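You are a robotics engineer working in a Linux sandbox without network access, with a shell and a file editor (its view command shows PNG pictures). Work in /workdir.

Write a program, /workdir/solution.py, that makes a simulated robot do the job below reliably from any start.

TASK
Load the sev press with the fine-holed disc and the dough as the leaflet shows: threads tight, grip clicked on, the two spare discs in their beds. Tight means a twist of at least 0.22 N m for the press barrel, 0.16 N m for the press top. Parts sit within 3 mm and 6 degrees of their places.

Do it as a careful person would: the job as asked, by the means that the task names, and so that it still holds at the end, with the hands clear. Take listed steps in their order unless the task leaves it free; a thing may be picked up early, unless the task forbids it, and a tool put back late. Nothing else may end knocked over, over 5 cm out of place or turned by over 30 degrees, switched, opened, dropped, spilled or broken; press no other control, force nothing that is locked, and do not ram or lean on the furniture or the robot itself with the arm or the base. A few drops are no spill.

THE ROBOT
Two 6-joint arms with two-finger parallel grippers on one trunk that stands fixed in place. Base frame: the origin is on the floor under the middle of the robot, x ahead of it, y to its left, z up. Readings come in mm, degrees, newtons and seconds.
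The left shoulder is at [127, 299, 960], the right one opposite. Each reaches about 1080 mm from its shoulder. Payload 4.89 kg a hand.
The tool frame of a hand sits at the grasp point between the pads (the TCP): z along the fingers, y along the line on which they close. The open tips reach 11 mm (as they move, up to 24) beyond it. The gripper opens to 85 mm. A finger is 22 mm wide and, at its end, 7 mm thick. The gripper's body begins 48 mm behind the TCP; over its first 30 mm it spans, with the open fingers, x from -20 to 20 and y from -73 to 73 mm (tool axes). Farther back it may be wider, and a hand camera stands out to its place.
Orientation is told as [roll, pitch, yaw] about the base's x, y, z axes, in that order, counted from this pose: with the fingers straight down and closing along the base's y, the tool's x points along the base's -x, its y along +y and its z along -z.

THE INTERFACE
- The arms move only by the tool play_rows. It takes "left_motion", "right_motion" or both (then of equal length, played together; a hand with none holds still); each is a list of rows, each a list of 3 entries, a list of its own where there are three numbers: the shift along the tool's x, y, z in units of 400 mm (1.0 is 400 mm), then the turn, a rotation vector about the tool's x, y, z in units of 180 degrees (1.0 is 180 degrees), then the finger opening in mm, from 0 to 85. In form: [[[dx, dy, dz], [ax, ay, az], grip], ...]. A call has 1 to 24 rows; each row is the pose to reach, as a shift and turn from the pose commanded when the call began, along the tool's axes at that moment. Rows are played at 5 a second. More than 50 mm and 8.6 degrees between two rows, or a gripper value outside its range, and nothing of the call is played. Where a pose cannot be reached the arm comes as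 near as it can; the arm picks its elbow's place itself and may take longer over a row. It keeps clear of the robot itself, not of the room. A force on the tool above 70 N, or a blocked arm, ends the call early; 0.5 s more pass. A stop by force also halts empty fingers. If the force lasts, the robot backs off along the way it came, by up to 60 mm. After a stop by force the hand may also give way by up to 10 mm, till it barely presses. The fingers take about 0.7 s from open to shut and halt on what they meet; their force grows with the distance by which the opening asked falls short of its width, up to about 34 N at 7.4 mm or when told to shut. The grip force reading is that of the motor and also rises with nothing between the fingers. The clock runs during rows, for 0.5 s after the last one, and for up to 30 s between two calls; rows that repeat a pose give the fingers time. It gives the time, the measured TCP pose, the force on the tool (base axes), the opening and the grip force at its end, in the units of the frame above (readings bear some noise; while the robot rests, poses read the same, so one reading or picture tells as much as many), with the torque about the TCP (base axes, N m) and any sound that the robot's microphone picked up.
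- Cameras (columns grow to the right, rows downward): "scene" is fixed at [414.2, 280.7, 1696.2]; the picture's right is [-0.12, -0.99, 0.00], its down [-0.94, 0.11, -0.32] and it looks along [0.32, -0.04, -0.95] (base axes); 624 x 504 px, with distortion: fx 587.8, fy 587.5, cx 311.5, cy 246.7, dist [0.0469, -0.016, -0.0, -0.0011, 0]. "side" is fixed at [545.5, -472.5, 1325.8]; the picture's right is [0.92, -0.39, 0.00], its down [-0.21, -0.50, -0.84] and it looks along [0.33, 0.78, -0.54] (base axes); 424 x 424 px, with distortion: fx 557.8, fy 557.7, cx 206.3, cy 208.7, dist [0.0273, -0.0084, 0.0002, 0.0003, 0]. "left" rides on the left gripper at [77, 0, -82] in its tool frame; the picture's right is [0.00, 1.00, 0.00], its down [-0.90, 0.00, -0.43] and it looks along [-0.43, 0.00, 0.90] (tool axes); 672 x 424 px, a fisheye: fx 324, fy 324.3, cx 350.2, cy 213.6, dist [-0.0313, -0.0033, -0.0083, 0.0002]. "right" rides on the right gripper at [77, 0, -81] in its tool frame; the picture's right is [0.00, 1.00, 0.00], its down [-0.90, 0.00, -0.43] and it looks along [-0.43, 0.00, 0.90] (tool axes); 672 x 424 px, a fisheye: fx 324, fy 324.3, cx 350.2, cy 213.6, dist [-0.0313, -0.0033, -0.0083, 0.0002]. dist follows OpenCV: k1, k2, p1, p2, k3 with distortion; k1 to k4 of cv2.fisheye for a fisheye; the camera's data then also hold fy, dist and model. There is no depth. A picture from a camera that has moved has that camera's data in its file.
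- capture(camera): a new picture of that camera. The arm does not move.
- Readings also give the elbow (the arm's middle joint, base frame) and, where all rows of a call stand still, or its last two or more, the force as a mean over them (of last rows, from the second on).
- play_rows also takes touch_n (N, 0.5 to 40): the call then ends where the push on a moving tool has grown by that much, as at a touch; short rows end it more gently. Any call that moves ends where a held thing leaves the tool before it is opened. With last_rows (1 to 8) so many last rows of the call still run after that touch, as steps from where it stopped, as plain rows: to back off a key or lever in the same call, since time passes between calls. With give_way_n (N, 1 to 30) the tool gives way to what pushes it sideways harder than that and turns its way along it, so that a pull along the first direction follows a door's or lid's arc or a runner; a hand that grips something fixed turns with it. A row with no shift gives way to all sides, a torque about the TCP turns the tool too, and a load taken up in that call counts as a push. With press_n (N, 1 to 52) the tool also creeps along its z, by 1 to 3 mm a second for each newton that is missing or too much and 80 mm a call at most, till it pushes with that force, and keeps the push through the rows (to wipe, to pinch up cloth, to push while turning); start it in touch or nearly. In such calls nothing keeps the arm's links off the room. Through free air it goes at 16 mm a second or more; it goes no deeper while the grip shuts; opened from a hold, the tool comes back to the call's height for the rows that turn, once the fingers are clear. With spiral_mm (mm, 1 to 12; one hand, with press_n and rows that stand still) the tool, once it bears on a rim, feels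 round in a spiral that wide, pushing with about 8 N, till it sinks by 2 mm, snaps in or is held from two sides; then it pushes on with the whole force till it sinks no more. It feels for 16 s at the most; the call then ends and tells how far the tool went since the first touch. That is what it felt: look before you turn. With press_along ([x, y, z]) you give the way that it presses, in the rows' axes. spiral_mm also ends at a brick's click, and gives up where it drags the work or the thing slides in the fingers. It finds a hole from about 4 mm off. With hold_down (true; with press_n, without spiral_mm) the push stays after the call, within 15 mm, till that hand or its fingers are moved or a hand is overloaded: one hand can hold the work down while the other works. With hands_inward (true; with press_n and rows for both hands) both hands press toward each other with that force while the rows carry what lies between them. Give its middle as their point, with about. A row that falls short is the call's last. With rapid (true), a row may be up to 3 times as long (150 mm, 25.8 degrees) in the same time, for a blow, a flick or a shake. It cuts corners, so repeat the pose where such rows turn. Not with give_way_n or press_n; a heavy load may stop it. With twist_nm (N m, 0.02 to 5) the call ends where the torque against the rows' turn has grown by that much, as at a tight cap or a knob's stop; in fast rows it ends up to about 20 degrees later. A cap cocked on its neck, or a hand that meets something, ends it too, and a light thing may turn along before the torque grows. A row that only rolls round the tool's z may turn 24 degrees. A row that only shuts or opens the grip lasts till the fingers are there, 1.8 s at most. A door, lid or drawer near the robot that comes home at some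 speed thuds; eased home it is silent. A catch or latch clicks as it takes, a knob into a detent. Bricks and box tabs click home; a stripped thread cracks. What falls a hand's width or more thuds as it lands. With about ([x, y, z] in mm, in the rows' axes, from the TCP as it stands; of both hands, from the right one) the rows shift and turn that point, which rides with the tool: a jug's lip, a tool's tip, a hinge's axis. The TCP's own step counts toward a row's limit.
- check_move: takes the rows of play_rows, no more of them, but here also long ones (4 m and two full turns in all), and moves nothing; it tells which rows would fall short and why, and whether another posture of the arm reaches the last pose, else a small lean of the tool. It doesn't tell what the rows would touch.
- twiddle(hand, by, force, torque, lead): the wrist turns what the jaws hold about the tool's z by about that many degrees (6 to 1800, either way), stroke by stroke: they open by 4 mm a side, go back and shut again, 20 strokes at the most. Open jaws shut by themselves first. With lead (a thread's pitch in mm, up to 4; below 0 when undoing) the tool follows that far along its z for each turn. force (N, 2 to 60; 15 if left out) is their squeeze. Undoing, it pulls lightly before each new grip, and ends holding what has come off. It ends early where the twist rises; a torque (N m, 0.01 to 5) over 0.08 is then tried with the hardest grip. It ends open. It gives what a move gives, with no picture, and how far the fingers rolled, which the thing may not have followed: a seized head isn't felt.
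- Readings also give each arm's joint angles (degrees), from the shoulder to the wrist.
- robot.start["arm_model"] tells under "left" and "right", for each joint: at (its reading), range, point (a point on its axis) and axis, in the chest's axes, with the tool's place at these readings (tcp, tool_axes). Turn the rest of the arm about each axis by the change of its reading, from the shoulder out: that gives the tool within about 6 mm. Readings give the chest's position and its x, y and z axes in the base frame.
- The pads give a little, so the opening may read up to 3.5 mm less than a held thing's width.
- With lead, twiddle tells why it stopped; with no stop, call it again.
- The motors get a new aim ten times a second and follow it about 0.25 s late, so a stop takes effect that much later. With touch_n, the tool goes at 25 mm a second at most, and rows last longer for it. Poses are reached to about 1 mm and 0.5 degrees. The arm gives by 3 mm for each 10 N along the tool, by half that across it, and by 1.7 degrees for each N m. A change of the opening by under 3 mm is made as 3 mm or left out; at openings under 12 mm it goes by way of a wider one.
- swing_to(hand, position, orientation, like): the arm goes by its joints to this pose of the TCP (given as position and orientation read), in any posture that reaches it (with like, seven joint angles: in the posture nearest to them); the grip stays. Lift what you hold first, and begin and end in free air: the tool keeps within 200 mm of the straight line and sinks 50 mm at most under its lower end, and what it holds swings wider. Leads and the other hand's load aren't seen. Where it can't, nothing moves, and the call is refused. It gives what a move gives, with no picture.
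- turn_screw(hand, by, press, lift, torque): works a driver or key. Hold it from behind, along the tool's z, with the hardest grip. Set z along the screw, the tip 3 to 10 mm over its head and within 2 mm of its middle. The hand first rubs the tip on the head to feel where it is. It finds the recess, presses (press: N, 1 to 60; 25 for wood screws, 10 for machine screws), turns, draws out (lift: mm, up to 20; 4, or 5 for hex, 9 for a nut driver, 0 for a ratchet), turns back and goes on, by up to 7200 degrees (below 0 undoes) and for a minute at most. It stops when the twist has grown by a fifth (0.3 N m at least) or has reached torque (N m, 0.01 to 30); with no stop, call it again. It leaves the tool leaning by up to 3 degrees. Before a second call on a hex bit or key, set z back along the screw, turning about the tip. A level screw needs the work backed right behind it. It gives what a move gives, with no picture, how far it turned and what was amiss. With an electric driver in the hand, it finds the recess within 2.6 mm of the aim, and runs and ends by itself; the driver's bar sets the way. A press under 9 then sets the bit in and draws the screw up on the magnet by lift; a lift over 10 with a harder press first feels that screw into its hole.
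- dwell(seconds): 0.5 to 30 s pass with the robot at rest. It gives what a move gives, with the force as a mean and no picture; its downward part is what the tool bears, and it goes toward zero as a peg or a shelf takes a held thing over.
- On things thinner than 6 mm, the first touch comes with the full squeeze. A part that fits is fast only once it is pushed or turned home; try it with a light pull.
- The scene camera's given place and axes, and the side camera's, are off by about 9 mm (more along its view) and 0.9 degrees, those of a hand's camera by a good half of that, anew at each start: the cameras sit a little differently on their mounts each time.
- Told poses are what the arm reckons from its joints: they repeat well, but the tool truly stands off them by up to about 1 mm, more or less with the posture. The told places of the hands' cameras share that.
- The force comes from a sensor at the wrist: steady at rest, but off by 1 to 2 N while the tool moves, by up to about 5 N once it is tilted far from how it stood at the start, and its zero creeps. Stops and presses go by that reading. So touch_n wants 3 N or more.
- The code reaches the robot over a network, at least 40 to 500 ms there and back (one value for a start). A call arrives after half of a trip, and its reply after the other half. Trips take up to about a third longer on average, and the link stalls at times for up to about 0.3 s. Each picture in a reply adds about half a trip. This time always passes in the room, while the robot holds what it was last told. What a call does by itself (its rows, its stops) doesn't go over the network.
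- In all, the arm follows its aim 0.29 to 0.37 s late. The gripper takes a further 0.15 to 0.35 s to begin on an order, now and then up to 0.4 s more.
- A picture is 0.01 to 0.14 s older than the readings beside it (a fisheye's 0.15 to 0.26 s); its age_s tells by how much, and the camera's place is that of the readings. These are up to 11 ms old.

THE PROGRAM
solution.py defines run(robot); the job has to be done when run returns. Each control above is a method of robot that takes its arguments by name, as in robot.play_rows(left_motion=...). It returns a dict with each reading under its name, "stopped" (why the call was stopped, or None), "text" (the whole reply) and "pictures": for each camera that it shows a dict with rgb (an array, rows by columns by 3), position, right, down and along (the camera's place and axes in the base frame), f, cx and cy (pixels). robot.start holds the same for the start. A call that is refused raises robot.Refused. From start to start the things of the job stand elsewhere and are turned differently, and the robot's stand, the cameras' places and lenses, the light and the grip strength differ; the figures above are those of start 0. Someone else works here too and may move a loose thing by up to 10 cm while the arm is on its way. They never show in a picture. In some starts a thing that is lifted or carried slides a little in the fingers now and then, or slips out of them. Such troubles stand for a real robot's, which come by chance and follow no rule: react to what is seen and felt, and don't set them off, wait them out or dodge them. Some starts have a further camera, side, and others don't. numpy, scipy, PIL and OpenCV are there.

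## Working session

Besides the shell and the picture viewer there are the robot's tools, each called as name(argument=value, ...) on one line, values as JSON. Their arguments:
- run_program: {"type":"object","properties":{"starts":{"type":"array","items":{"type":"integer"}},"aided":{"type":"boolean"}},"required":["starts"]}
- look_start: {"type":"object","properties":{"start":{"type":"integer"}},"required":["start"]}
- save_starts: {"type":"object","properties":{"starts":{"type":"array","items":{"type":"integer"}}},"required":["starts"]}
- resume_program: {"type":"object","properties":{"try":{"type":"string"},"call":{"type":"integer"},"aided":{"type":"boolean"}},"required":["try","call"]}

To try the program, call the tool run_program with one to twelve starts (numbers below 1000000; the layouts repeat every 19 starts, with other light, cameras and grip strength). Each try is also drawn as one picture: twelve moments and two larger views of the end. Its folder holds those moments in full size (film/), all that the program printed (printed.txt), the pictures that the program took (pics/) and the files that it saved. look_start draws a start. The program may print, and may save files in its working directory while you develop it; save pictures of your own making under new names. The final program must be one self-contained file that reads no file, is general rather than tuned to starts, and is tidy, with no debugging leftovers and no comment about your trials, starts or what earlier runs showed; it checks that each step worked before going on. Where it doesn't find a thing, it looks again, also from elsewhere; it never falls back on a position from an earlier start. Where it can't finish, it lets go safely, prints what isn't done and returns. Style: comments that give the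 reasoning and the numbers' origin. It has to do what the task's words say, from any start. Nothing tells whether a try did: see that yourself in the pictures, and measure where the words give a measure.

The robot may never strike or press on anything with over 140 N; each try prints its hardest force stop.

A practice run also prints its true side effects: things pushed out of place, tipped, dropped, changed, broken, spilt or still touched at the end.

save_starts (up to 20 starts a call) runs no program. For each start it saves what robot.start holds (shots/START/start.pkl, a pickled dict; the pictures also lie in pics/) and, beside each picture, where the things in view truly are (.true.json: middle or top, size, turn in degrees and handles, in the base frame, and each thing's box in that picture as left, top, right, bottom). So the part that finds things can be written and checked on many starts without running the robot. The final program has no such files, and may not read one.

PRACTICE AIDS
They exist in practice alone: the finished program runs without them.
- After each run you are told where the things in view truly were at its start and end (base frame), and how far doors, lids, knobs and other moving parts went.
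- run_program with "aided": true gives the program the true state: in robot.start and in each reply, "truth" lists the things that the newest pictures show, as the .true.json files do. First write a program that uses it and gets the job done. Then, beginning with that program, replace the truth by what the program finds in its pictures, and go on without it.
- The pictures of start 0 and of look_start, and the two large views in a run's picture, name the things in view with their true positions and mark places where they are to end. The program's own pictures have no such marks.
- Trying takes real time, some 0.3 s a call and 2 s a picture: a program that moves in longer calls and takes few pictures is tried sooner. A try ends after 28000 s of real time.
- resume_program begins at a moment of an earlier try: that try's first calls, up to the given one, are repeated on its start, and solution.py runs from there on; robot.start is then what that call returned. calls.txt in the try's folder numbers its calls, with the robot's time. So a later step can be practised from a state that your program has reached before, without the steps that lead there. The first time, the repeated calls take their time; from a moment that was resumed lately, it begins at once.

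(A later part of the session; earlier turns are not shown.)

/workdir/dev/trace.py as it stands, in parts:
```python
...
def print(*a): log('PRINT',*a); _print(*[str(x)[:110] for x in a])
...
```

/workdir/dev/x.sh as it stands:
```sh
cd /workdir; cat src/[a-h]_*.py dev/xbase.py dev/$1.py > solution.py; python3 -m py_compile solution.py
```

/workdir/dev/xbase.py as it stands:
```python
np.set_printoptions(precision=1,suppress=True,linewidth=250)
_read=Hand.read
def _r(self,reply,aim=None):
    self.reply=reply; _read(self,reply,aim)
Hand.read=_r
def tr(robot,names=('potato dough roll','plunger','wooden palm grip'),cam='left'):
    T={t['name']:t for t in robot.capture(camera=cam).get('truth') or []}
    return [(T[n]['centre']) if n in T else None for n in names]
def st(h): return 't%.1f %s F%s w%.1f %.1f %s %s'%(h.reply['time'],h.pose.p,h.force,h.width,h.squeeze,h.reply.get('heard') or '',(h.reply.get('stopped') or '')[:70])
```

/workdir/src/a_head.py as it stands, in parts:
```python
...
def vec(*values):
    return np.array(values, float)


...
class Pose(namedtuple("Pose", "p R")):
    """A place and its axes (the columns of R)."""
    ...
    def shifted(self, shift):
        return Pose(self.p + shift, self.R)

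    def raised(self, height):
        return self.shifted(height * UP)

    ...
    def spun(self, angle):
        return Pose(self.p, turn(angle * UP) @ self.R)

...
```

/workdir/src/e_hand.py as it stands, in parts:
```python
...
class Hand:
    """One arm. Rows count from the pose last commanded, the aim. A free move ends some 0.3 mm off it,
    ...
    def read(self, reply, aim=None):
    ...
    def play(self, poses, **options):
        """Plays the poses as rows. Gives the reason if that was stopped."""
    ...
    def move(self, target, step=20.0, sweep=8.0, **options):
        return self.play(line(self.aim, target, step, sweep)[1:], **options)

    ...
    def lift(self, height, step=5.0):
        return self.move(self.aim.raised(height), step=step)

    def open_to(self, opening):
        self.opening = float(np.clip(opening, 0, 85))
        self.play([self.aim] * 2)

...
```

resume_program(try="027_start37", call=208, aided=true)

```text
start 37: the program ran to its end; ended at 765 s after 216 calls; force stops 0; side effects: none; picture: runs/041_start37/film.png
truly, at the start (base frame, mm): sev press stand middle [891.0, 242.0, 754.0], turned -95.0 degrees; six-sided ring middle [1006.0, 395.0, 749.0], turned 57.0 degrees; fine-holed disc middle [774.0, 147.0, 761.0], turned -83.0 degrees; potato dough roll middle [886.0, 78.0, 770.0], turned 82.0 degrees; plunger middle [997.0, 236.0, 795.0], turned -174.0 degrees; star disc middle [783.0, 70.0, 761.0], turned -83.0 degrees; slotted disc middle [764.0, 225.0, 761.0], turned -83.0 degrees; press barrel middle [828.0, 482.0, 765.0], turned -50.0 degrees; press top middle [783.0, 366.0, 753.0], turned -104.0 degrees; wooden palm grip middle [859.0, -8.0, 759.0], turned -72.0 degrees; disc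 board middle [774.0, 147.0, 750.0], turned -83.0 degrees
truly, at the end (base frame, mm): sev press stand middle [891.0, 242.0, 754.0], turned -95.0 degrees; six-sided ring middle [896.0, 302.0, 770.0], turned 81.0 degrees; fine-holed disc middle [897.0, 301.0, 766.0], turned -76.0 degrees; potato dough roll middle [885.0, 77.0, 770.0], turned 83.0 degrees; plunger middle [997.0, 236.0, 795.0], turned -174.0 degrees; star disc middle [890.0, 234.0, 765.0], turned -92.0 degrees; slotted disc middle [885.0, 173.0, 765.0], turned -98.0 degrees; press barrel middle [896.0, 302.0, 820.0], turned 176.0 degrees; press top middle [783.0, 366.0, 753.0], turned -104.0 degrees; wooden palm grip middle [859.0, -8.0, 759.0], turned -72.0 degrees; steel saucer middle [957.0, 50.0, 745.0], turned 180.0 degrees; disc board middle [774.0, 147.0, 750.0], turned -83.0 degrees; folded blue t-shirt middle [923.0, -175.0, 750.0], turned -91.0 degrees; folded blue t-shirt middle [925.0, -178.0, 771.0], turned -89.0 degrees; sev press leaflet middle [1168.0, 218.0, 873.0], turned -89.0 degrees; orange t-shirt middle [1164.0, -161.0, 773.0], its own corners (two of the hem, then the upper outer ends) [[1085.0, -168.0, 741.0], [1157.0, -157.0, 741.0], [1215.0, -260.0, 741.0], [1110.0, -85.0, 741.0]], the middle of its top edge [1249.0, -184.0, 745.0], 20% lying open
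0 37.5 (1.5)37.7/1.8>38.0/0.9>38.0/1.6^37.7/0.7 [886.0, 77.0, 778.0]
9 37.5 (1.3)37.7/0.7>37.7/0.8>37.7/1.4^37.2/0.1STOP [886.0, 78.0, 770.0]
0 37.5 (1.5)37.7/1.0>37.7/1.9>37.7/0.8^37.7/0.5STOP [886.0, 78.0, 770.0]
9 37.5 (1.3)37.7/0.8>37.7/0.6>37.7/0.8^37.2/0.2STOP [885.0, 77.0, 770.0]
0 37.5 (1.5)38.0/1.2>37.7/0.5>37.7/0.8^37.7/0.9 [884.0, 77.0, 770.0]
9 37.5 (1.5)37.7/0.6>37.7/0.6>37.7/0.8^37.2/0.5 [882.0, 77.0, 770.0]
0 37.5 (1.6)37.2/0.1STOP 2 >37.7/0.4>37.7/0.7^37.7/0.8 [884.0, 75.0, 770.0]
9 37.5 (1.5)38.5/0.5>38.5/1.1>38.5/0.9^38.0/0.1 [887.0, 75.0, 770.0]
0 37.5 (1.5)38.0/1.2>38.0/0.8>38.0/1.3^38.0/1.0 [885.0, 78.0, 776.0]
9 37.5 (1.6)36.9/1.4>36.9/1.4>36.9/1.3^36.9/1.3 [885.0, 76.0, 777.0]
0 37.5 (1.3)38.0/1.6>38.0/2.1>38.0/0.9^38.0/0.9 [885.0, 78.0, 778.0]
9 37.5 (1.5)37.7/0.7>37.7/1.0>37.7/0.6^37.7/0.5STOP [885.0, 78.0, 770.0]
0 37.0 (2.1)37.7/0.4STOP 2 >37.7/0.9>37.7/0.6^37.7/0.8 [885.0, 78.0, 770.0]
9 37.0 (1.6)36.4/0.9>36.4/1.3>36.4/1.2^36.4/1.5 [885.0, 78.0, 777.0]
0 37.0 (1.7)36.9/1.5>36.9/1.6>36.9/1.6^36.9/1.2 [886.0, 78.0, 777.0]
9 37.0 (1.6)36.9/1.7>36.9/1.4>36.9/1.1^36.9/1.7 [884.0, 78.0, 778.0]
0 37.0 (1.3)36.4/2.2>36.4/2.0>36.4/2.3^35.9/1.6 [885.0, 78.0, 777.0]
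9 37.0 (1.7)36.4/1.2>36.4/1.4>36.4/1.2^36.4/1.0 [886.0, 78.0, 778.0]
0 37.0 (1.7)36.4/1.7>36.4/1.7>36.4/1.8^36.4/1.9 [885.0, 78.0, 778.0]
9 37.0 (1.8)37.7/0.9STOP 2 >37.7/0.5>37.7/0.5^37.2/0.1 [886.0, 78.0, 770.0]
0 37.0 (1.3)37.2/1.4>37.2/1.0>37.2/0.8^37.2/1.1 [885.0, 79.0, 778.0]
9 37.0 (1.7)36.4/1.1>36.4/1.0>36.4/1.1^36.4/0.8 [884.0, 79.0, 777.0]
0 37.0 (1.3)36.4/1.8>36.4/1.1>36.4/1.5^36.4/1.5 [884.0, 78.0, 778.0]
9 37.0 (1.5)36.4/1.4>36.4/1.7>36.4/1.3^36.4/0.8 [885.0, 77.0, 778.0]
```

```bash
cd /workdir
cat > dev/x4.py <<'E'
def run(robot):
    h=Hand(robot,'left'); home=h.pose.shifted(vec(-.3,0,0)); rng=np.random.default_rng(1); out=[]
    h.lift(30)
    for i in range(20):
        w=(35.5,35,34.5,34)[i%4]
        z=home.spun(rng.uniform(-90,90)).shifted(rng.uniform(-1,1,3))
        h.opening=w; h.move(z.raised(30),sweep=8); h.open_to(w); f=h.force[2]; s='%.1f %.1f'%(w,h.width)
        for d in (19,14,0):
            h.move(z.raised(d),step=2); s+=' |%.1f/%.1f F%.1f'%(h.width,h.squeeze,h.force[2]-f)+('STOP'+h.stopped[14:17] if h.stopped else '')
        h.play([z.raised(3),z.raised(6)]+[z.raised(8).shifted(vec(x,0,0)) for x in (0,0,-8,0,0,-8,0,0,0,0,0,0,0,0,0,0,0)]); s+=' ^%.1f/%.1f F%.1f'%(h.width,h.squeeze,h.force[2]-f)+('STOP' if h.stopped else '')
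        t=tr(robot,('potato dough roll',))[0]; print(s,t); home=Pose(vec(*(.5*home.p[:2]+.5*vec(*t[:2])),home.p[2]),home.R)
        h.move(z.raised(.5),step=4); h.open_to(85); h.lift(30,step=15)
E
sh dev/x.sh x4
```

```text
(no output)
```

resume_program(try="027_start37", call=208, aided=true)

```text
start 37: the program ran to its end; ended at 754 s after 201 calls; force stops 0; side effects: sev dough broken; picture: runs/042_start37/film.png
truly, at the start (base frame, mm): sev press stand middle [891.0, 242.0, 754.0], turned -95.0 degrees; six-sided ring middle [1006.0, 395.0, 749.0], turned 57.0 degrees; fine-holed disc middle [774.0, 147.0, 761.0], turned -83.0 degrees; potato dough roll middle [886.0, 78.0, 770.0], turned 82.0 degrees; plunger middle [997.0, 236.0, 795.0], turned -174.0 degrees; star disc middle [783.0, 70.0, 761.0], turned -83.0 degrees; slotted disc middle [764.0, 225.0, 761.0], turned -83.0 degrees; press barrel middle [828.0, 482.0, 765.0], turned -50.0 degrees; press top middle [783.0, 366.0, 753.0], turned -104.0 degrees; wooden palm grip middle [859.0, -8.0, 759.0], turned -72.0 degrees; disc board middle [774.0, 147.0, 750.0], turned -83.0 degrees
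truly, at the end (base frame, mm): sev press stand middle [891.0, 242.0, 754.0], turned -95.0 degrees; six-sided ring middle [896.0, 302.0, 770.0], turned 81.0 degrees; fine-holed disc middle [897.0, 301.0, 766.0], turned -76.0 degrees; potato dough roll middle [880.0, 84.0, 770.0], turned 91.0 degrees; plunger middle [997.0, 236.0, 795.0], turned -174.0 degrees; star disc middle [890.0, 234.0, 765.0], turned -92.0 degrees; slotted disc middle [885.0, 173.0, 765.0], turned -98.0 degrees; press barrel middle [896.0, 302.0, 820.0], turned 176.0 degrees; press top middle [783.0, 366.0, 753.0], turned -104.0 degrees; wooden palm grip middle [859.0, -8.0, 759.0], turned -72.0 degrees; steel saucer middle [957.0, 50.0, 745.0], turned 180.0 degrees; disc board middle [774.0, 147.0, 750.0], turned -83.0 degrees; folded blue t-shirt middle [923.0, -175.0, 750.0], turned -91.0 degrees; folded blue t-shirt middle [925.0, -178.0, 771.0], turned -89.0 degrees; sev press leaflet middle [1168.0, 218.0, 873.0], turned -89.0 degrees; orange t-shirt middle [1164.0, -161.0, 773.0], its own corners (two of the hem, then the upper outer ends) [[1085.0, -168.0, 741.0], [1157.0, -157.0, 741.0], [1215.0, -260.0, 741.0], [1110.0, -85.0, 741.0]], the middle of its top edge [1249.0, -184.0, 745.0], 20% lying open
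35.5 35.1 |35.1/0.1 F1.1 |35.6/1.5 F4.3 |35.9/2.0 F2.7 ^35.9/1.8 F-0.3 [887.0, 75.0, 779.0]
35.0 35.6 |35.6/0.2 F0.7 |35.6/0.0 F-0.9 |35.9/2.3 F1.4 ^35.6/1.0 F-1.0 [889.0, 77.0, 776.0]
34.5 34.8 |34.8/0.8 F1.5 |35.1/1.2 F5.2 |35.1/0.9 F0.2 ^35.1/0.1 F-0.9 [889.0, 80.0, 778.0]
34.0 34.3 |34.3/0.5 F0.7 |35.1/1.8 F4.8 |34.8/3.4 F3.7 ^34.3/1.4 F-1.3 [890.0, 79.0, 779.0]
35.5 35.1 |35.1/0.8 F3.1 |35.9/2.7 F2.8 |35.9/2.8 F2.9 ^35.6/1.0 F-1.6 [889.0, 78.0, 778.0]
35.0 35.1 |35.1/0.2 F0.7 |35.6/1.5 F3.0 |35.1/1.6 F-0.2 ^35.1/1.6 F-0.8 [888.0, 80.0, 781.0]
34.5 34.8 |34.8/0.0 F1.0 |34.3/2.5 F2.9 |34.8/3.2 F3.7 ^34.3/2.5 F-0.4 [887.0, 80.0, 775.0]
34.0 34.3 |34.3/0.1 F0.4 |34.8/1.1 F4.2 |34.8/4.1 F4.1 ^34.3/1.2 F0.0STOP [885.0, 78.0, 771.0]
35.5 35.1 |35.1/0.0 F0.5 |35.9/1.7 F3.6 |35.9/2.3 F2.5 ^35.6/1.4 F0.0 [887.0, 81.0, 779.0]
35.0 34.8 |34.8/0.2 F1.5 |35.6/2.2 F3.4 |35.6/2.3 F3.6 ^35.1/1.4 F-0.2 [886.0, 81.0, 777.0]
34.5 34.3 |34.3/0.4 F1.3 |34.8/1.4 F5.1 |35.1/2.4 F2.3 ^34.8/1.3 F-0.6 [885.0, 83.0, 779.0]
34.0 34.3 |34.3/0.2 F1.3 |35.1/1.7 F4.5 |43.7/0.1 F0.3STOP 5  ^34.3/1.8 F-1.1 [885.0, 84.0, 772.0]
35.5 35.9 |35.9/0.0 F-0.2 |36.4/1.1 F0.8 |30.7/12.9 F2.1 ^35.9/1.2 F-0.9STOP [886.0, 83.0, 771.0]
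35.0 34.8 |34.8/0.0 F0.6 |35.1/1.0 F1.4 |35.1/1.1 F1.1 ^35.1/1.1 F-0.1 [886.0, 82.0, 770.0]
34.5 35.1 |35.1/0.4 F0.5 |40.0/0.0 F0.2 |35.6/1.1 F1.1 ^35.6/0.9 F-0.4 [884.0, 83.0, 771.0]
34.0 33.5 |33.5/0.0 F-1.3 |34.1/1.2 F1.3 |34.1/0.5 F1.0 ^34.1/0.3 F-0.5 [885.0, 81.0, 770.0]
35.5 35.6 |35.6/0.4 F0.4 |35.9/0.9 F1.2 |35.9/0.9 F2.0 ^35.9/0.7 F1.1 [883.0, 82.0, 770.0]
35.0 35.1 |35.1/0.2 F0.6 |35.6/1.2 F1.5 |35.6/1.2 F0.7 ^35.6/0.7 F0.1 [883.0, 81.0, 770.0]
34.5 34.1 |34.3/0.1 F1.1 |34.8/2.0 F2.8 |34.8/1.7 F2.1 ^34.8/1.6 F-0.7 [881.0, 82.0, 777.0]
34.0 34.3 |34.3/0.5 F1.5 |40.8/1.5 F0.1 |34.1/3.1 F0.2STOP 7  ^33.5/2.4 F-0.9 [880.0, 84.0, 777.0]
```

```bash
cd /workdir
cat > dev/x4.py <<'E'
def run(robot):
    h=Hand(robot,'left'); home=h.pose.shifted(vec(-.3,0,-3)); rng=np.random.default_rng(1); out=[]
    for i in range(12):
        z=home.spun(rng.uniform(-90,90)).shifted(rng.uniform(-1,1,3))
        h.opening=57; h.move(z,sweep=8); h.open_to(43); t=h.reply['time']
        h.read(robot.twiddle(hand='left',by=-6,force=(2,3,4)[i%3],lead=-4))
        if i==0: print(h.reply['text'][-400:])
        s='(%.1f) dz%.1f %.1f/%.1f'%(h.reply['time']-t,h.pose.p[2]-z.p[2],h.width,h.squeeze)
        for _ in range(1): h.read(robot.dwell(seconds=1)); s+='>%.1f/%.1f'%(h.width,h.squeeze)
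        if h.squeeze>1:
            h.opening=h.width-h.squeeze/4
            h.play([z.raised(3),z.raised(6)]+[z.raised(8).shifted(vec(x,0,0)) for x in (0,0,-8,0,0,-8,0,0,0,0,0,0,0,0,0,0,0)]); s+=' ^%.1f/%.1f'%(h.width,h.squeeze)+('STOP' if h.stopped else '')
        print(s,tr(robot,('potato dough roll',))[0])
        h.move(z.raised(1.5),step=4); h.open_to(85)
E
sh dev/x.sh x4
```

```text
(no output)
```

resume_program(try="027_start37", call=208, aided=true)

```text
start 37: the program ran to its end; ended at 564 s after 84 calls; force stops 0; side effects: sev dough broken; picture: runs/043_start37/film.png
truly, at the start (base frame, mm): sev press stand middle [891.0, 242.0, 754.0], turned -95.0 degrees; six-sided ring middle [1006.0, 395.0, 749.0], turned 57.0 degrees; fine-holed disc middle [774.0, 147.0, 761.0], turned -83.0 degrees; potato dough roll middle [886.0, 78.0, 770.0], turned 82.0 degrees; plunger middle [997.0, 236.0, 795.0], turned -174.0 degrees; star disc middle [783.0, 70.0, 761.0], turned -83.0 degrees; slotted disc middle [764.0, 225.0, 761.0], turned -83.0 degrees; press barrel middle [828.0, 482.0, 765.0], turned -50.0 degrees; press top middle [783.0, 366.0, 753.0], turned -104.0 degrees; wooden palm grip middle [859.0, -8.0, 759.0], turned -72.0 degrees; disc board middle [774.0, 147.0, 750.0], turned -83.0 degrees
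truly, at the end (base frame, mm): sev press stand middle [891.0, 242.0, 754.0], turned -95.0 degrees; six-sided ring middle [896.0, 302.0, 770.0], turned 81.0 degrees; fine-holed disc middle [897.0, 301.0, 766.0], turned -76.0 degrees; potato dough roll middle [886.0, 78.0, 770.0], turned 70.0 degrees; plunger middle [997.0, 236.0, 795.0], turned -174.0 degrees; star disc middle [890.0, 234.0, 765.0], turned -92.0 degrees; slotted disc middle [885.0, 173.0, 765.0], turned -98.0 degrees; press barrel middle [896.0, 302.0, 820.0], turned 176.0 degrees; press top middle [783.0, 366.0, 753.0], turned -104.0 degrees; wooden palm grip middle [859.0, -8.0, 759.0], turned -72.0 degrees; steel saucer middle [957.0, 50.0, 745.0], turned 180.0 degrees; disc board middle [774.0, 147.0, 750.0], turned -83.0 degrees; folded blue t-shirt middle [923.0, -175.0, 750.0], turned -91.0 degrees; folded blue t-shirt middle [925.0, -178.0, 771.0], turned -89.0 degrees; sev press leaflet middle [1168.0, 218.0, 873.0], turned -89.0 degrees; orange t-shirt middle [1164.0, -161.0, 773.0], its own corners (two of the hem, then the upper outer ends) [[1085.0, -168.0, 741.0], [1157.0, -157.0, 741.0], [1215.0, -260.0, 741.0], [1110.0, -85.0, 741.0]], the middle of its top edge [1249.0, -184.0, 745.0], 20% lying open
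, -0.1, -0.1]
right_ft_force: [-1.0, 0.8, 1.2]
right_mean force: [-0.81, 0.63, 1.18]
right_wrist_torque: [-0.14, -0.14, 0.0]
right_grip_width: 85.3
right_grip_force: 0.0
right_joint angles: [-6.0, -10.9, 0.0, 109.0, 98.2, 90.0, -6.0]
right_elbow: [-18.8, -405.0, 1376.9]
chest position: [0.0, 0.2, 959.9]
chest axes: [[1.0, 0.0, 0.0], [0.0, 1.0, 0.0], [0.0, 0.0, 1.0]]
fingers rolled: -6.0
strokes: 1
(5.2) dz1.3 22.9/0.0>22.9/0.1 [886.0, 77.0, 770.0]
(5.5) dz0.2 22.1/0.1>22.1/0.1 [888.0, 77.0, 770.0]
(5.2) dz-0.5 19.5/0.0>19.5/0.0 [887.0, 79.0, 770.0]
(5.5) dz0.6 21.6/0.1>21.6/0.1 [886.0, 77.0, 770.0]
(5.2) dz0.1 21.3/0.1>21.3/0.0 [886.0, 76.0, 770.0]
(5.2) dz1.7 26.8/0.1>26.8/0.0 [885.0, 77.0, 770.0]
(5.6) dz0.2 21.3/0.1>21.3/0.1 [885.0, 77.0, 770.0]
(5.5) dz0.5 19.5/0.0>19.5/0.0 [886.0, 77.0, 770.0]
(5.5) dz-0.3 23.9/0.1>23.9/0.1 [886.0, 78.0, 770.0]
(5.3) dz0.3 21.6/0.1>21.6/0.0 [886.0, 78.0, 770.0]
(5.3) dz-0.1 22.4/0.0>22.4/0.1 [886.0, 78.0, 770.0]
(5.5) dz0.1 22.9/0.2>22.9/0.0 [886.0, 78.0, 770.0]
```

```bash
cd /workdir
cat > dev/x4.py <<'E'
def run(robot):
    h=Hand(robot,'left'); home=h.pose.raised(-6); rng=np.random.default_rng(2); out=[]
    for i in range(24):
        w=36.6 if i<16 else 36
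        h.opening=57; h.move(home.spun(rng.uniform(-90,90)).shifted(rng.uniform(-1,1,3)),sweep=8); z=h.aim
        h.open_to(43); t=h.reply['time']; h.opening=w
        h.play([h.aim]*2); s='%4d %.1f (%.1f)%.1f/%.1f'%(z.yaw,w,h.reply['time']-t,h.width,h.squeeze)+('STOP'+h.stopped[14:17] if h.stopped else '')
        for _ in range(2): h.read(robot.dwell(seconds=1)); s+='>%.1f/%.1f'%(h.width,h.squeeze)
        h.play([z.raised(3),z.raised(6)]+[z.raised(8).shifted(vec(x,0,0)) for x in (0,0,-8,0,0,-8,0,0,0,0,0,0,0,0,0,0,0)]); s+='^%.1f/%.1f'%(h.width,h.squeeze)+('STOP' if h.stopped else '')
        print(s,tr(robot,('potato dough roll',))[0][2])
        h.move(z.raised(1.5),step=4); h.open_to(85)
E
sh dev/x.sh x4
```

```text
(no output)
```

resume_program(try="027_start27", call=211, aided=true)

```text
start 27: the program ran to its end; ended at 884 s after 216 calls; force stops 0; side effects: sev dough broken; picture: runs/044_start27/film.png
truly, at the start (base frame, mm): sev press stand middle [812.0, 225.0, 754.0], turned -100.0 degrees; six-sided ring middle [716.0, 443.0, 749.0], turned 10.0 degrees; fine-holed disc middle [689.0, 213.0, 761.0], turned -80.0 degrees; potato dough roll middle [756.0, 44.0, 770.0], turned 19.0 degrees; plunger middle [917.0, 410.0, 795.0], turned 60.0 degrees; star disc middle [702.0, 137.0, 761.0], turned -80.0 degrees; slotted disc middle [675.0, 290.0, 761.0], turned -80.0 degrees; press barrel middle [930.0, 260.0, 765.0], turned 70.0 degrees; press top middle [810.0, 409.0, 753.0], turned -175.0 degrees; wooden palm grip middle [658.0, -7.0, 759.0], turned -165.0 degrees; disc board middle [689.0, 213.0, 750.0], turned -80.0 degrees; steel saucer middle [857.0, 50.0, 745.0], turned 180.0 degrees; folded blue t-shirt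 middle [825.0, -178.0, 771.0], turned -89.0 degrees; folded blue t-shirt middle [823.0, -175.0, 750.0], turned -91.0 degrees
truly, at the end (base frame, mm): sev press stand middle [812.0, 225.0, 754.0], turned -100.0 degrees; six-sided ring middle [823.0, 285.0, 770.0], turned 16.0 degrees; potato dough roll middle [754.0, 44.0, 770.0], turned 55.0 degrees; plunger middle [917.0, 410.0, 795.0], turned 60.0 degrees; star disc middle [811.0, 219.0, 765.0], turned -100.0 degrees; slotted disc middle [800.0, 157.0, 765.0], turned -99.0 degrees; press barrel middle [823.0, 285.0, 820.0], turned -132.0 degrees; press top middle [810.0, 409.0, 753.0], turned -175.0 degrees; wooden palm grip middle [658.0, -7.0, 759.0], turned -165.0 degrees; steel saucer middle [857.0, 50.0, 745.0], turned 180.0 degrees; disc board middle [689.0, 213.0, 750.0], turned -80.0 degrees; folded blue t-shirt middle [823.0, -175.0, 750.0], turned -91.0 degrees; folded blue t-shirt middle [825.0, -178.0, 771.0], turned -89.0 degrees; sev press leaflet middle [1071.0, 240.0, 873.0], turned -90.0 degrees; orange t-shirt middle [1064.0, -161.0, 773.0], its own corners (two of the hem, then the upper outer ends) [[985.0, -168.0, 741.0], [1057.0, -156.0, 741.0], [1115.0, -260.0, 741.0], [1010.0, -85.0, 741.0]], the middle of its top edge [1149.0, -184.0, 745.0], 20% lying open
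 -42 36.6 (2.5)30.8/12.4STOP 2 >36.4/0.6>36.4/0.3^36.4/0.1 770.0
  18 36.6 (1.7)36.8/0.9>36.8/1.2>36.8/1.3^36.8/1.2 778.0
 -40 36.6 (1.7)36.8/0.2>36.8/0.5>36.8/0.1^36.8/0.3 770.0
 -12 36.6 (1.7)37.2/0.4>37.2/0.4>37.2/0.1^37.2/0.1 770.0
  84 36.6 (1.8)36.8/1.6>36.8/1.5>36.8/1.5^36.8/1.0 778.0
 -27 36.6 (1.6)36.4/0.6>36.4/0.8>36.4/0.9^36.8/0.5 771.0
 -32 36.6 (1.7)36.4/0.4>36.4/0.1>36.4/0.5^36.4/0.4 770.0
 -70 36.6 (1.7)36.8/0.9>36.8/0.7>36.8/0.8^36.4/0.5 770.0
  32 36.6 (1.7)36.8/1.0>36.8/0.8>36.8/0.9^36.8/0.9 770.0
   3 36.6 (1.7)36.4/0.7>36.8/0.6>36.8/0.3^36.4/0.1 770.0
  70 36.6 (2.1)37.2/0.2STOP 2 >37.2/0.1>37.6/0.1^37.2/0.8 770.0
  34 36.6 (1.7)37.2/0.5>37.2/0.7>37.2/0.9^37.2/0.2 770.0
 -71 36.6 (1.7)36.8/0.0>36.8/0.1>36.8/0.1^37.2/0.9 771.0
  71 36.6 (1.8)36.4/1.1>36.4/0.3>36.4/0.9^36.4/0.0 770.0
  16 36.6 (2.1)36.4/0.1STOP 2 >36.8/0.8>36.8/0.1^36.8/0.3 770.0
 -59 36.6 (1.5)37.2/0.4>37.2/0.4>37.2/0.1^37.2/0.5 770.0
 -86 36.0 (2.2)39.2/0.1STOP 2 >36.8/0.8>36.8/0.8^36.4/0.5 774.0
  -2 36.0 (1.7)36.4/0.6>36.4/0.6>36.4/0.5^36.4/0.1 770.0
  45 36.0 (1.6)36.4/0.8>36.4/0.8>36.4/1.0^36.4/0.8 770.0
  83 36.0 (2.6)36.0/0.0STOP 2 >36.0/1.0>36.0/1.0^36.0/0.1 770.0
 -82 36.0 (1.7)36.0/0.9>36.0/1.0>36.0/1.0^36.0/0.8STOP 773.0
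 -87 36.0 (1.6)36.4/0.5>36.4/0.4>36.4/0.2^36.4/0.3 770.0
 -70 36.0 (1.5)36.4/1.0>36.4/0.2>36.4/0.3^36.4/0.6 770.0
 -32 36.0 (1.7)36.4/0.3>36.4/0.1>36.4/0.7^36.4/0.8 770.0
```

```bash
cd /workdir
cat > dev/x4.py <<'E'
def run(robot):
    h=Hand(robot,'left'); home=h.pose; rng=np.random.default_rng(2); out=[]
    def r(): return '%.1f/%.1f'%(h.width,h.squeeze)+('STOP' if h.stopped else '')
    for i in range(30):
        h.opening=44; h.move(home.spun(rng.uniform(-60,60)).shifted(rng.uniform(-1,1,3)),sweep=8); z=h.aim
        h.open_to(38.2); s='%4d '%z.yaw+r()
        h.read(robot.dwell(seconds=3)); s+='>'+r()
        h.open_to(35.1); s+=' | '+r()
        h.play([z.raised(3),z.raised(6)]+[z.raised(8).shifted(vec(x,0,0)) for x in (0,-8,0,0,0,0)]); s+='^'+r()
        print(s)
        h.move(z.raised(1.5),step=4); h.open_to(85)
    robot.capture(camera='left')
E
sh dev/x.sh x4
```

```text
(no output)
```

resume_program(try="027_start27", call=211)

```text
start 27: the program ran to its end; ended at 903 s after 211 calls; force stops 0; side effects: sev dough broken; picture: runs/045_start27/film.png
truly, at the start (base frame, mm): sev press stand middle [812.0, 225.0, 754.0], turned -100.0 degrees; six-sided ring middle [716.0, 443.0, 749.0], turned 10.0 degrees; fine-holed disc middle [689.0, 213.0, 761.0], turned -80.0 degrees; potato dough roll middle [756.0, 44.0, 770.0], turned 19.0 degrees; plunger middle [917.0, 410.0, 795.0], turned 60.0 degrees; star disc middle [702.0, 137.0, 761.0], turned -80.0 degrees; slotted disc middle [675.0, 290.0, 761.0], turned -80.0 degrees; press barrel middle [930.0, 260.0, 765.0], turned 70.0 degrees; press top middle [810.0, 409.0, 753.0], turned -175.0 degrees; wooden palm grip middle [658.0, -7.0, 759.0], turned -165.0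 degrees; disc board middle [689.0, 213.0, 750.0], turned -80.0 degrees; steel saucer middle [857.0, 50.0, 745.0], turned 180.0 degrees; folded blue t-shirt middle [825.0, -178.0, 771.0], turned -89.0 degrees; folded blue t-shirt middle [823.0, -175.0, 750.0], turned -91.0 degrees
truly, at the end (base frame, mm): sev press stand middle [812.0, 225.0, 754.0], turned -100.0 degrees; six-sided ring middle [823.0, 285.0, 770.0], turned 16.0 degrees; potato dough roll middle [754.0, 44.0, 770.0], turned 5.0 degrees; plunger middle [917.0, 410.0, 795.0], turned 60.0 degrees; star disc middle [811.0, 219.0, 765.0], turned -100.0 degrees; slotted disc middle [800.0, 157.0, 765.0], turned -99.0 degrees; press barrel middle [823.0, 285.0, 820.0], turned -132.0 degrees; press top middle [810.0, 409.0, 753.0], turned -175.0 degrees; wooden palm grip middle [658.0, -7.0, 759.0], turned -165.0 degrees; steel saucer middle [857.0, 50.0, 745.0], turned 180.0 degrees; disc board middle [689.0, 213.0, 750.0], turned -80.0 degrees; folded blue t-shirt middle [823.0, -175.0, 750.0], turned -91.0 degrees; folded blue t-shirt middle [825.0, -178.0, 771.0], turned -89.0 degrees; sev press leaflet middle [1071.0, 240.0, 873.0], turned -90.0 degrees; orange t-shirt middle [1064.0, -161.0, 773.0], its own corners (two of the hem, then the upper outer ends) [[985.0, -168.0, 741.0], [1057.0, -156.0, 741.0], [1115.0, -260.0, 741.0], [1010.0, -85.0, 741.0]], the middle of its top edge [1149.0, -184.0, 745.0], 20% lying open
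 -28 38.4/0.7>38.4/1.1 | 36.0/2.6^36.0/1.8
  11 39.6/0.1STOP>39.6/0.1 | 34.4/1.9^34.4/1.9
 -26 38.4/0.8>38.4/0.2 | 35.2/1.9^35.2/1.7
  -8 38.8/0.3>38.8/0.4 | 35.6/1.9^35.2/2.1
  56 47.6/1.2STOP>38.4/0.4 | 35.6/2.2^35.2/2.3
 -18 38.8/0.2>38.8/0.3 | 35.2/1.6^35.2/1.6
 -21 38.4/0.2>38.4/0.0 | 30.4/15.4^35.6/0.1STOP
 -47 38.0/0.7>38.0/0.2 | 35.6/1.7^35.6/1.1
  21 38.8/0.0>38.8/0.1 | 35.2/1.4^35.2/1.0
   2 38.0/0.4>38.0/0.7 | 35.2/1.0^35.2/0.5
  47 38.8/0.2>38.8/0.2 | 35.2/1.4^35.2/1.0
  23 38.4/0.0>38.4/0.0 | 44.8/1.1^35.2/0.9STOP
 -47 38.0/0.0>38.0/0.1 | 35.6/0.6^35.6/0.6
  47 38.4/0.1>38.4/0.2 | 35.6/0.0STOP^35.6/0.1
  11 38.4/0.1>38.4/0.0 | 35.2/0.1^35.2/0.0
 -39 38.0/0.0>38.0/0.1 | 35.6/1.1^35.6/1.9
 -57 38.4/0.3>38.4/0.2 | 35.6/0.6^35.6/0.9
  -1 38.4/0.1>38.4/0.0 | 35.6/0.5^35.6/0.3
  30 38.4/0.1>38.4/0.0 | 31.2/17.5^35.6/0.2STOP
  55 38.8/0.0>38.8/0.1 | 35.2/2.2^35.2/1.4
 -54 38.4/0.0>38.4/0.1 | 31.6/19.2^35.6/0.1STOP
 -58 38.4/0.0>38.4/0.0 | 35.6/0.1^35.2/0.7
 -46 38.0/0.0>38.0/0.0 | 35.2/0.7^35.2/1.0
 -21 38.0/0.2>38.0/0.0 | 34.8/0.7^34.8/0.1
   2 38.0/0.1>38.0/0.1 | 35.2/0.0^35.2/0.0
  -7 37.6/0.1>37.6/0.1 | 34.8/0.5^34.8/0.1
  49 38.4/0.1>38.4/0.2 | 35.2/0.2STOP^35.2/0.6
   7 38.0/0.1>38.0/0.0 | 35.2/0.0^35.2/0.2
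  -5 38.8/0.7>38.8/0.2 | 34.8/0.0^34.8/0.1
  35 38.0/0.1>38.0/0.0 | 35.2/0.4^34.8/0.4
```

```bash
cd /workdir
cat > dev/x4.py <<'E'
def run(robot):
    h=Hand(robot,'left'); home=h.pose; rng=np.random.default_rng(2); out=[]
    def r(): return '%.1f/%.1f'%(h.width,h.squeeze)+('STOP' if h.stopped else '')
    for i in range(24):
        h.opening=46; h.move(home.spun(rng.uniform(-90,90)).shifted(rng.uniform(-1,1,3)),sweep=8); z=h.aim; s='%4d'%z.yaw
        for a in np.arange(41,35,-.7):
            h.open_to(a); f=[h.squeeze]; s+=' %.1f'%h.width+('STOP' if h.stopped else '')
            for _ in range(2): h.read(robot.dwell(seconds=.5)); f.append(h.squeeze)
            s+='/'+''.join('%x'%min(15,round(10*x)) for x in f)
            if np.mean(f)>.3: break
            h.open_to(a+3.5)
        h.open_to(a-3.3); s+=' | '+r()
        h.play([z.raised(3),z.raised(6)]+[z.raised(8).shifted(vec(x,0,0)) for x in (0,-8,0,0,0,0)]); s+='^'+r()
        print(s)
        h.move(z.raised(1.5),step=4); h.open_to(85)
    robot.capture(camera='left')
E
sh dev/x.sh x4
```

```text
(no output)
```

resume_program(try="027_start27", call=211)

```text
start 27: the program ran to its end; ended at 1193 s after 465 calls; force stops 0; side effects: sev dough broken; picture: runs/046_start27/film.png
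truly, at the start (base frame, mm): sev press stand middle [812.0, 225.0, 754.0], turned -100.0 degrees; six-sided ring middle [716.0, 443.0, 749.0], turned 10.0 degrees; fine-holed disc middle [689.0, 213.0, 761.0], turned -80.0 degrees; potato dough roll middle [756.0, 44.0, 770.0], turned 19.0 degrees; plunger middle [917.0, 410.0, 795.0], turned 60.0 degrees; star disc middle [702.0, 137.0, 761.0], turned -80.0 degrees; slotted disc middle [675.0, 290.0, 761.0], turned -80.0 degrees; press barrel middle [930.0, 260.0, 765.0], turned 70.0 degrees; press top middle [810.0, 409.0, 753.0], turned -175.0 degrees; wooden palm grip middle [658.0, -7.0, 759.0], turned -165.0 degrees; disc board middle [689.0, 213.0, 750.0], turned -80.0 degrees; steel saucer middle [857.0, 50.0, 745.0], turned 180.0 degrees; folded blue t-shirt middle [825.0, -178.0, 771.0], turned -89.0 degrees; folded blue t-shirt middle [823.0, -175.0, 750.0], turned -91.0 degrees
truly, at the end (base frame, mm): sev press stand middle [812.0, 225.0, 754.0], turned -100.0 degrees; six-sided ring middle [823.0, 285.0, 770.0], turned 16.0 degrees; potato dough roll middle [756.0, 43.0, 770.0], turned 20.0 degrees; plunger middle [917.0, 410.0, 795.0], turned 60.0 degrees; star disc middle [811.0, 219.0, 765.0], turned -100.0 degrees; slotted disc middle [800.0, 157.0, 765.0], turned -99.0 degrees; press barrel middle [823.0, 285.0, 820.0], turned -132.0 degrees; press top middle [810.0, 409.0, 753.0], turned -175.0 degrees; wooden palm grip middle [658.0, -7.0, 759.0], turned -165.0 degrees; steel saucer middle [857.0, 50.0, 745.0], turned 180.0 degrees; disc board middle [689.0, 213.0, 750.0], turned -80.0 degrees; folded blue t-shirt middle [823.0, -175.0, 750.0], turned -91.0 degrees; folded blue t-shirt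 middle [825.0, -178.0, 771.0], turned -89.0 degrees; sev press leaflet middle [1071.0, 240.0, 873.0], turned -90.0 degrees; orange t-shirt middle [1064.0, -161.0, 773.0], its own corners (two of the hem, then the upper outer ends) [[985.0, -168.0, 741.0], [1057.0, -156.0, 741.0], [1115.0, -260.0, 741.0], [1010.0, -85.0, 741.0]], the middle of its top edge [1149.0, -184.0, 745.0], 20% lying open
 -42 40.8/111 40.8/002 40.0/245 | 36.8/1.9^36.8/2.0
  18 40.8/000 40.8/100 40.0/101 39.2/66a | 35.6/2.1^35.6/2.1
 -40 41.2/010 40.4/349 | 36.8/2.1^36.8/2.3
 -12 41.2/000 40.4/211 39.6/982 | 36.4/2.1^36.4/2.2
  84 41.2/233 40.4/475 | 36.8/1.5^36.8/1.4
 -27 41.2/022 40.4/3b2 | 37.2/2.5^37.2/1.1
 -32 41.2/011 40.4/362 | 37.2/1.5^37.2/1.5
 -70 41.6/302 40.4/4a7 | 37.2/1.6^37.2/1.9
  32 41.2/524 | 38.0/1.3^38.0/1.2
   2 40.8/414 40.0/745 | 37.6/2.0^37.6/1.0
  70 41.2/123 40.4/6a0 | 37.2/2.0^37.2/1.6
  34 41.2/161 40.4/572 | 37.2/1.6^37.2/2.1
 -71 40.8/511 40.0/493 | 37.6/1.1^37.6/1.8
  71 41.2/410 40.4/323 39.6/5c6 | 36.8/0.0STOP^37.2/0.1
  16 41.2/011 40.4/000 39.2/101 39.2/211 38.4/441 37.6/97f | 34.4/1.9^34.4/2.3
 -59 41.2/211 40.4/111 39.2/010 39.2/010 38.4/011 37.6/727 | 34.0/2.1^34.0/1.9
 -86 41.2/000 40.0/001 40.0/210 39.2/120 38.0/433 | 35.2/0.2STOP^35.2/0.1
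  -2 40.8/010 40.0/130 40.4/b21 | 36.0/2.7^36.0/2.3
  45 41.2/001 40.4/102 39.2/227 | 36.8/1.2^36.4/0.4
  83 41.2/110 40.4/101 39.2/100 39.2/111 38.4/000 37.2/010 37.2/100 36.4/05b | 33.2/0.0STOP^33.6/0.5
 -82 41.2/101 40.4/011 39.2/110 39.2/010 38.4/010 37.2/011 37.2/101 36.4/210 35.6/676 | 32.4/2.5^32.4/2.1
 -87 40.8/000 40.0/001 40.0/010 38.8/121 38.0/000 38.0/110 36.8/432 36.0/128 | 32.8/0.4^32.8/0.3STOP
 -70 41.2/100 40.4/210 40.4/111 39.2/000 38.4/220 37.2/010 37.2/100 36.4/110 35.6/382 | 32.0/1.9^32.0/1.7
 -32 41.2/211 40.4/101 39.6/549 | 36.0/1.3^36.0/1.7
```

```bash
cd /workdir
cat > dev/x4.py <<'E'
def run(robot):
    h=Hand(robot,'left'); home=h.pose; rng=np.random.default_rng(2); out=[]
    def r(): return '%.1f/%.1f'%(h.width,h.squeeze)+('STOP'+h.stopped[14:17] if h.stopped else '')
    for i in range(30):
        h.opening=42; h.move(home.spun(rng.uniform(-90,90)).shifted(rng.uniform(-.7,.7,3)).raised(-4),sweep=8); z=h.aim; s='%4d '%z.yaw
        h.opening=35.5
        h.play([z.raised(2*k) for k in range(1,7)]+[z.raised(12)]*6); s+=r()
        h.play([z.raised(12).shifted(vec(x,0,0)) for x in (0,-8,0,0,0,0)]); s+='^'+r()
        print(s)
        h.move(z.raised(4),step=4); h.open_to(85)
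    robot.capture(camera='left')
E
sh dev/x.sh x4
```

```text
(no output)
```

resume_program(try="027_start27", call=211)

```text
start 27: the program ran to its end; ended at 795 s after 151 calls; force stops 0; side effects: sev dough broken; picture: runs/047_start27/film.png
truly, at the start (base frame, mm): sev press stand middle [812.0, 225.0, 754.0], turned -100.0 degrees; six-sided ring middle [716.0, 443.0, 749.0], turned 10.0 degrees; fine-holed disc middle [689.0, 213.0, 761.0], turned -80.0 degrees; potato dough roll middle [756.0, 44.0, 770.0], turned 19.0 degrees; plunger middle [917.0, 410.0, 795.0], turned 60.0 degrees; star disc middle [702.0, 137.0, 761.0], turned -80.0 degrees; slotted disc middle [675.0, 290.0, 761.0], turned -80.0 degrees; press barrel middle [930.0, 260.0, 765.0], turned 70.0 degrees; press top middle [810.0, 409.0, 753.0], turned -175.0 degrees; wooden palm grip middle [658.0, -7.0, 759.0], turned -165.0 degrees; disc board middle [689.0, 213.0, 750.0], turned -80.0 degrees; steel saucer middle [857.0, 50.0, 745.0], turned 180.0 degrees; folded blue t-shirt middle [825.0, -178.0, 771.0], turned -89.0 degrees; folded blue t-shirt middle [823.0, -175.0, 750.0], turned -91.0 degrees
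truly, at the end (base frame, mm): sev press stand middle [812.0, 225.0, 754.0], turned -100.0 degrees; six-sided ring middle [823.0, 285.0, 770.0], turned 16.0 degrees; potato dough roll middle [696.0, 34.0, 757.0], turned -58.0 degrees; plunger middle [917.0, 410.0, 795.0], turned 60.0 degrees; star disc middle [811.0, 219.0, 765.0], turned -100.0 degrees; slotted disc middle [800.0, 157.0, 765.0], turned -99.0 degrees; press barrel middle [823.0, 285.0, 820.0], turned -132.0 degrees; press top middle [810.0, 409.0, 753.0], turned -175.0 degrees; wooden palm grip middle [658.0, -7.0, 759.0], turned -165.0 degrees; steel saucer middle [857.0, 50.0, 745.0], turned 180.0 degrees; disc board middle [689.0, 213.0, 750.0], turned -80.0 degrees; folded blue t-shirt middle [823.0, -175.0, 750.0], turned -91.0 degrees; folded blue t-shirt middle [825.0, -178.0, 771.0], turned -89.0 degrees; sev press leaflet middle [1071.0, 240.0, 873.0], turned -90.0 degrees; orange t-shirt middle [1064.0, -161.0, 773.0], its own corners (two of the hem, then the upper outer ends) [[985.0, -168.0, 741.0], [1057.0, -156.0, 741.0], [1115.0, -260.0, 741.0], [1010.0, -85.0, 741.0]], the middle of its top edge [1149.0, -184.0, 745.0], 20% lying open
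 -42 36.4/2.1STOP 10^36.4/1.8
  18 34.8/2.3^34.8/2.3
 -40 35.6/0.3STOP 12^36.0/0.9
 -12 35.6/0.4^35.6/1.1
  84 36.4/1.9^36.4/2.1
 -27 35.6/0.1^35.6/0.4
 -32 35.6/0.4^35.6/0.5
 -70 35.6/0.4^36.0/0.1
  32 36.0/1.6^36.0/1.7
   2 35.6/0.3STOP 8 ^35.6/0.7
  70 36.0/0.4STOP 6 ^36.0/1.0
  34 36.0/0.1STOP 8 ^36.0/0.3
 -71 35.2/0.3^35.2/0.1
  71 36.0/0.1^36.0/0.1
  16 35.6/0.1^35.6/0.1
 -59 35.6/0.0^35.6/0.0
 -86 35.6/0.2^35.6/0.0
  -2 36.0/0.0^36.0/0.1
  45 35.6/0.1^35.6/0.1
  83 35.6/0.1^35.6/0.1
 -82 35.2/0.0^35.2/0.0
 -87 35.2/0.1^35.2/0.1
 -70 36.0/0.1^36.0/0.0
 -32 35.6/0.0^35.6/0.0
   4 36.0/0.0^36.0/0.0
 -10 35.6/0.0^35.6/0.0
  73 35.2/0.2^35.2/0.0
  11 36.0/0.0^36.0/0.1
  -7 35.2/0.0^35.2/0.0
  52 36.0/0.1^36.0/0.0
```

```bash
cd /workdir
cat > dev/x4.py <<'E'
def run(robot):
    h=Hand(robot,'left'); home=h.pose; rng=np.random.default_rng(2); out=[]; bad=0
    def r(): return '%.1f/%.1f'%(h.width,h.squeeze)+('STOP'+h.stopped[14:17] if h.stopped else '')
    for i in range(30):
        h.opening=42; h.move(home.spun(rng.uniform(-90,90)).shifted(rng.uniform(-.7,.7,3)),sweep=8); z=h.aim; s='%4d '%z.yaw
        h.opening=33.8
        h.play([z.raised(1)]*2); s+=r()
        h.play([z.raised(k) for k in (3,6,6,6,6,6,6)]); s+='^'+r()
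        print(s); bad+='STOP' in s
        h.move(z.raised(1.5),step=4); h.open_to(85)
        if bad>2: break
    robot.capture(camera='left')
E
sh dev/x.sh x4
```

```text
(no output)
```

resume_program(try="027_start27", call=211)

```text
start 27: the program ran to its end; ended at 757 s after 151 calls; force stops 0; side effects: none; picture: runs/048_start27/film.png
truly, at the start (base frame, mm): sev press stand middle [812.0, 225.0, 754.0], turned -100.0 degrees; six-sided ring middle [716.0, 443.0, 749.0], turned 10.0 degrees; fine-holed disc middle [689.0, 213.0, 761.0], turned -80.0 degrees; potato dough roll middle [756.0, 44.0, 770.0], turned 19.0 degrees; plunger middle [917.0, 410.0, 795.0], turned 60.0 degrees; star disc middle [702.0, 137.0, 761.0], turned -80.0 degrees; slotted disc middle [675.0, 290.0, 761.0], turned -80.0 degrees; press barrel middle [930.0, 260.0, 765.0], turned 70.0 degrees; press top middle [810.0, 409.0, 753.0], turned -175.0 degrees; wooden palm grip middle [658.0, -7.0, 759.0], turned -165.0 degrees; disc board middle [689.0, 213.0, 750.0], turned -80.0 degrees; steel saucer middle [857.0, 50.0, 745.0], turned 180.0 degrees; folded blue t-shirt middle [825.0, -178.0, 771.0], turned -89.0 degrees; folded blue t-shirt middle [823.0, -175.0, 750.0], turned -91.0 degrees
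truly, at the end (base frame, mm): sev press stand middle [812.0, 225.0, 754.0], turned -100.0 degrees; six-sided ring middle [823.0, 285.0, 770.0], turned 16.0 degrees; potato dough roll middle [660.0, 53.0, 759.0], turned 90.0 degrees; plunger middle [917.0, 410.0, 795.0], turned 60.0 degrees; star disc middle [811.0, 219.0, 765.0], turned -100.0 degrees; slotted disc middle [800.0, 157.0, 765.0], turned -99.0 degrees; press barrel middle [823.0, 285.0, 820.0], turned -132.0 degrees; press top middle [810.0, 409.0, 753.0], turned -175.0 degrees; wooden palm grip middle [655.0, -9.0, 759.0], turned -160.0 degrees; steel saucer middle [857.0, 50.0, 745.0], turned 180.0 degrees; disc board middle [689.0, 213.0, 750.0], turned -80.0 degrees; folded blue t-shirt middle [823.0, -175.0, 750.0], turned -91.0 degrees; folded blue t-shirt middle [825.0, -178.0, 771.0], turned -89.0 degrees; sev press leaflet middle [1071.0, 240.0, 873.0], turned -90.0 degrees; orange t-shirt middle [1064.0, -161.0, 773.0], its own corners (two of the hem, then the upper outer ends) [[985.0, -168.0, 741.0], [1057.0, -156.0, 741.0], [1115.0, -260.0, 741.0], [1010.0, -85.0, 741.0]], the middle of its top edge [1149.0, -184.0, 745.0], 20% lying open
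 -42 35.2/3.6^35.2/3.1
  18 34.4/2.5^34.4/2.5
 -40 35.2/3.8^35.2/3.3
 -12 35.2/2.7^35.2/3.0
  84 34.4/2.9^34.4/2.8
 -27 34.8/3.0^34.8/2.7
 -32 34.8/3.2^34.8/2.6
 -70 34.8/3.4^34.8/2.9
  32 35.2/3.4^35.2/2.9
   2 34.4/3.0^34.4/2.4
  70 35.2/4.2^35.2/3.6
  34 34.8/3.5^34.8/3.2
 -71 34.8/2.3^34.8/3.5
  71 34.0/0.0^34.0/0.0
  16 33.6/0.1^33.6/0.2
 -59 33.6/0.1^33.6/0.0
 -86 33.6/0.1^33.6/0.0
  -2 33.6/0.0^33.6/0.0
  45 33.6/0.0^33.6/0.1
  83 34.0/0.0^34.0/0.1
 -82 34.4/0.1^34.4/0.0
 -87 34.0/0.1^34.0/0.1
 -70 33.6/0.0^33.6/0.0
 -32 34.4/0.1^34.4/0.1
   4 34.4/0.0^34.4/0.1
 -10 34.0/0.1^34.0/0.1
  73 34.4/0.0^34.4/0.1
  11 34.4/0.0^34.4/0.0
  -7 33.6/0.0^33.6/0.0
  52 33.6/0.1^33.6/0.1
```

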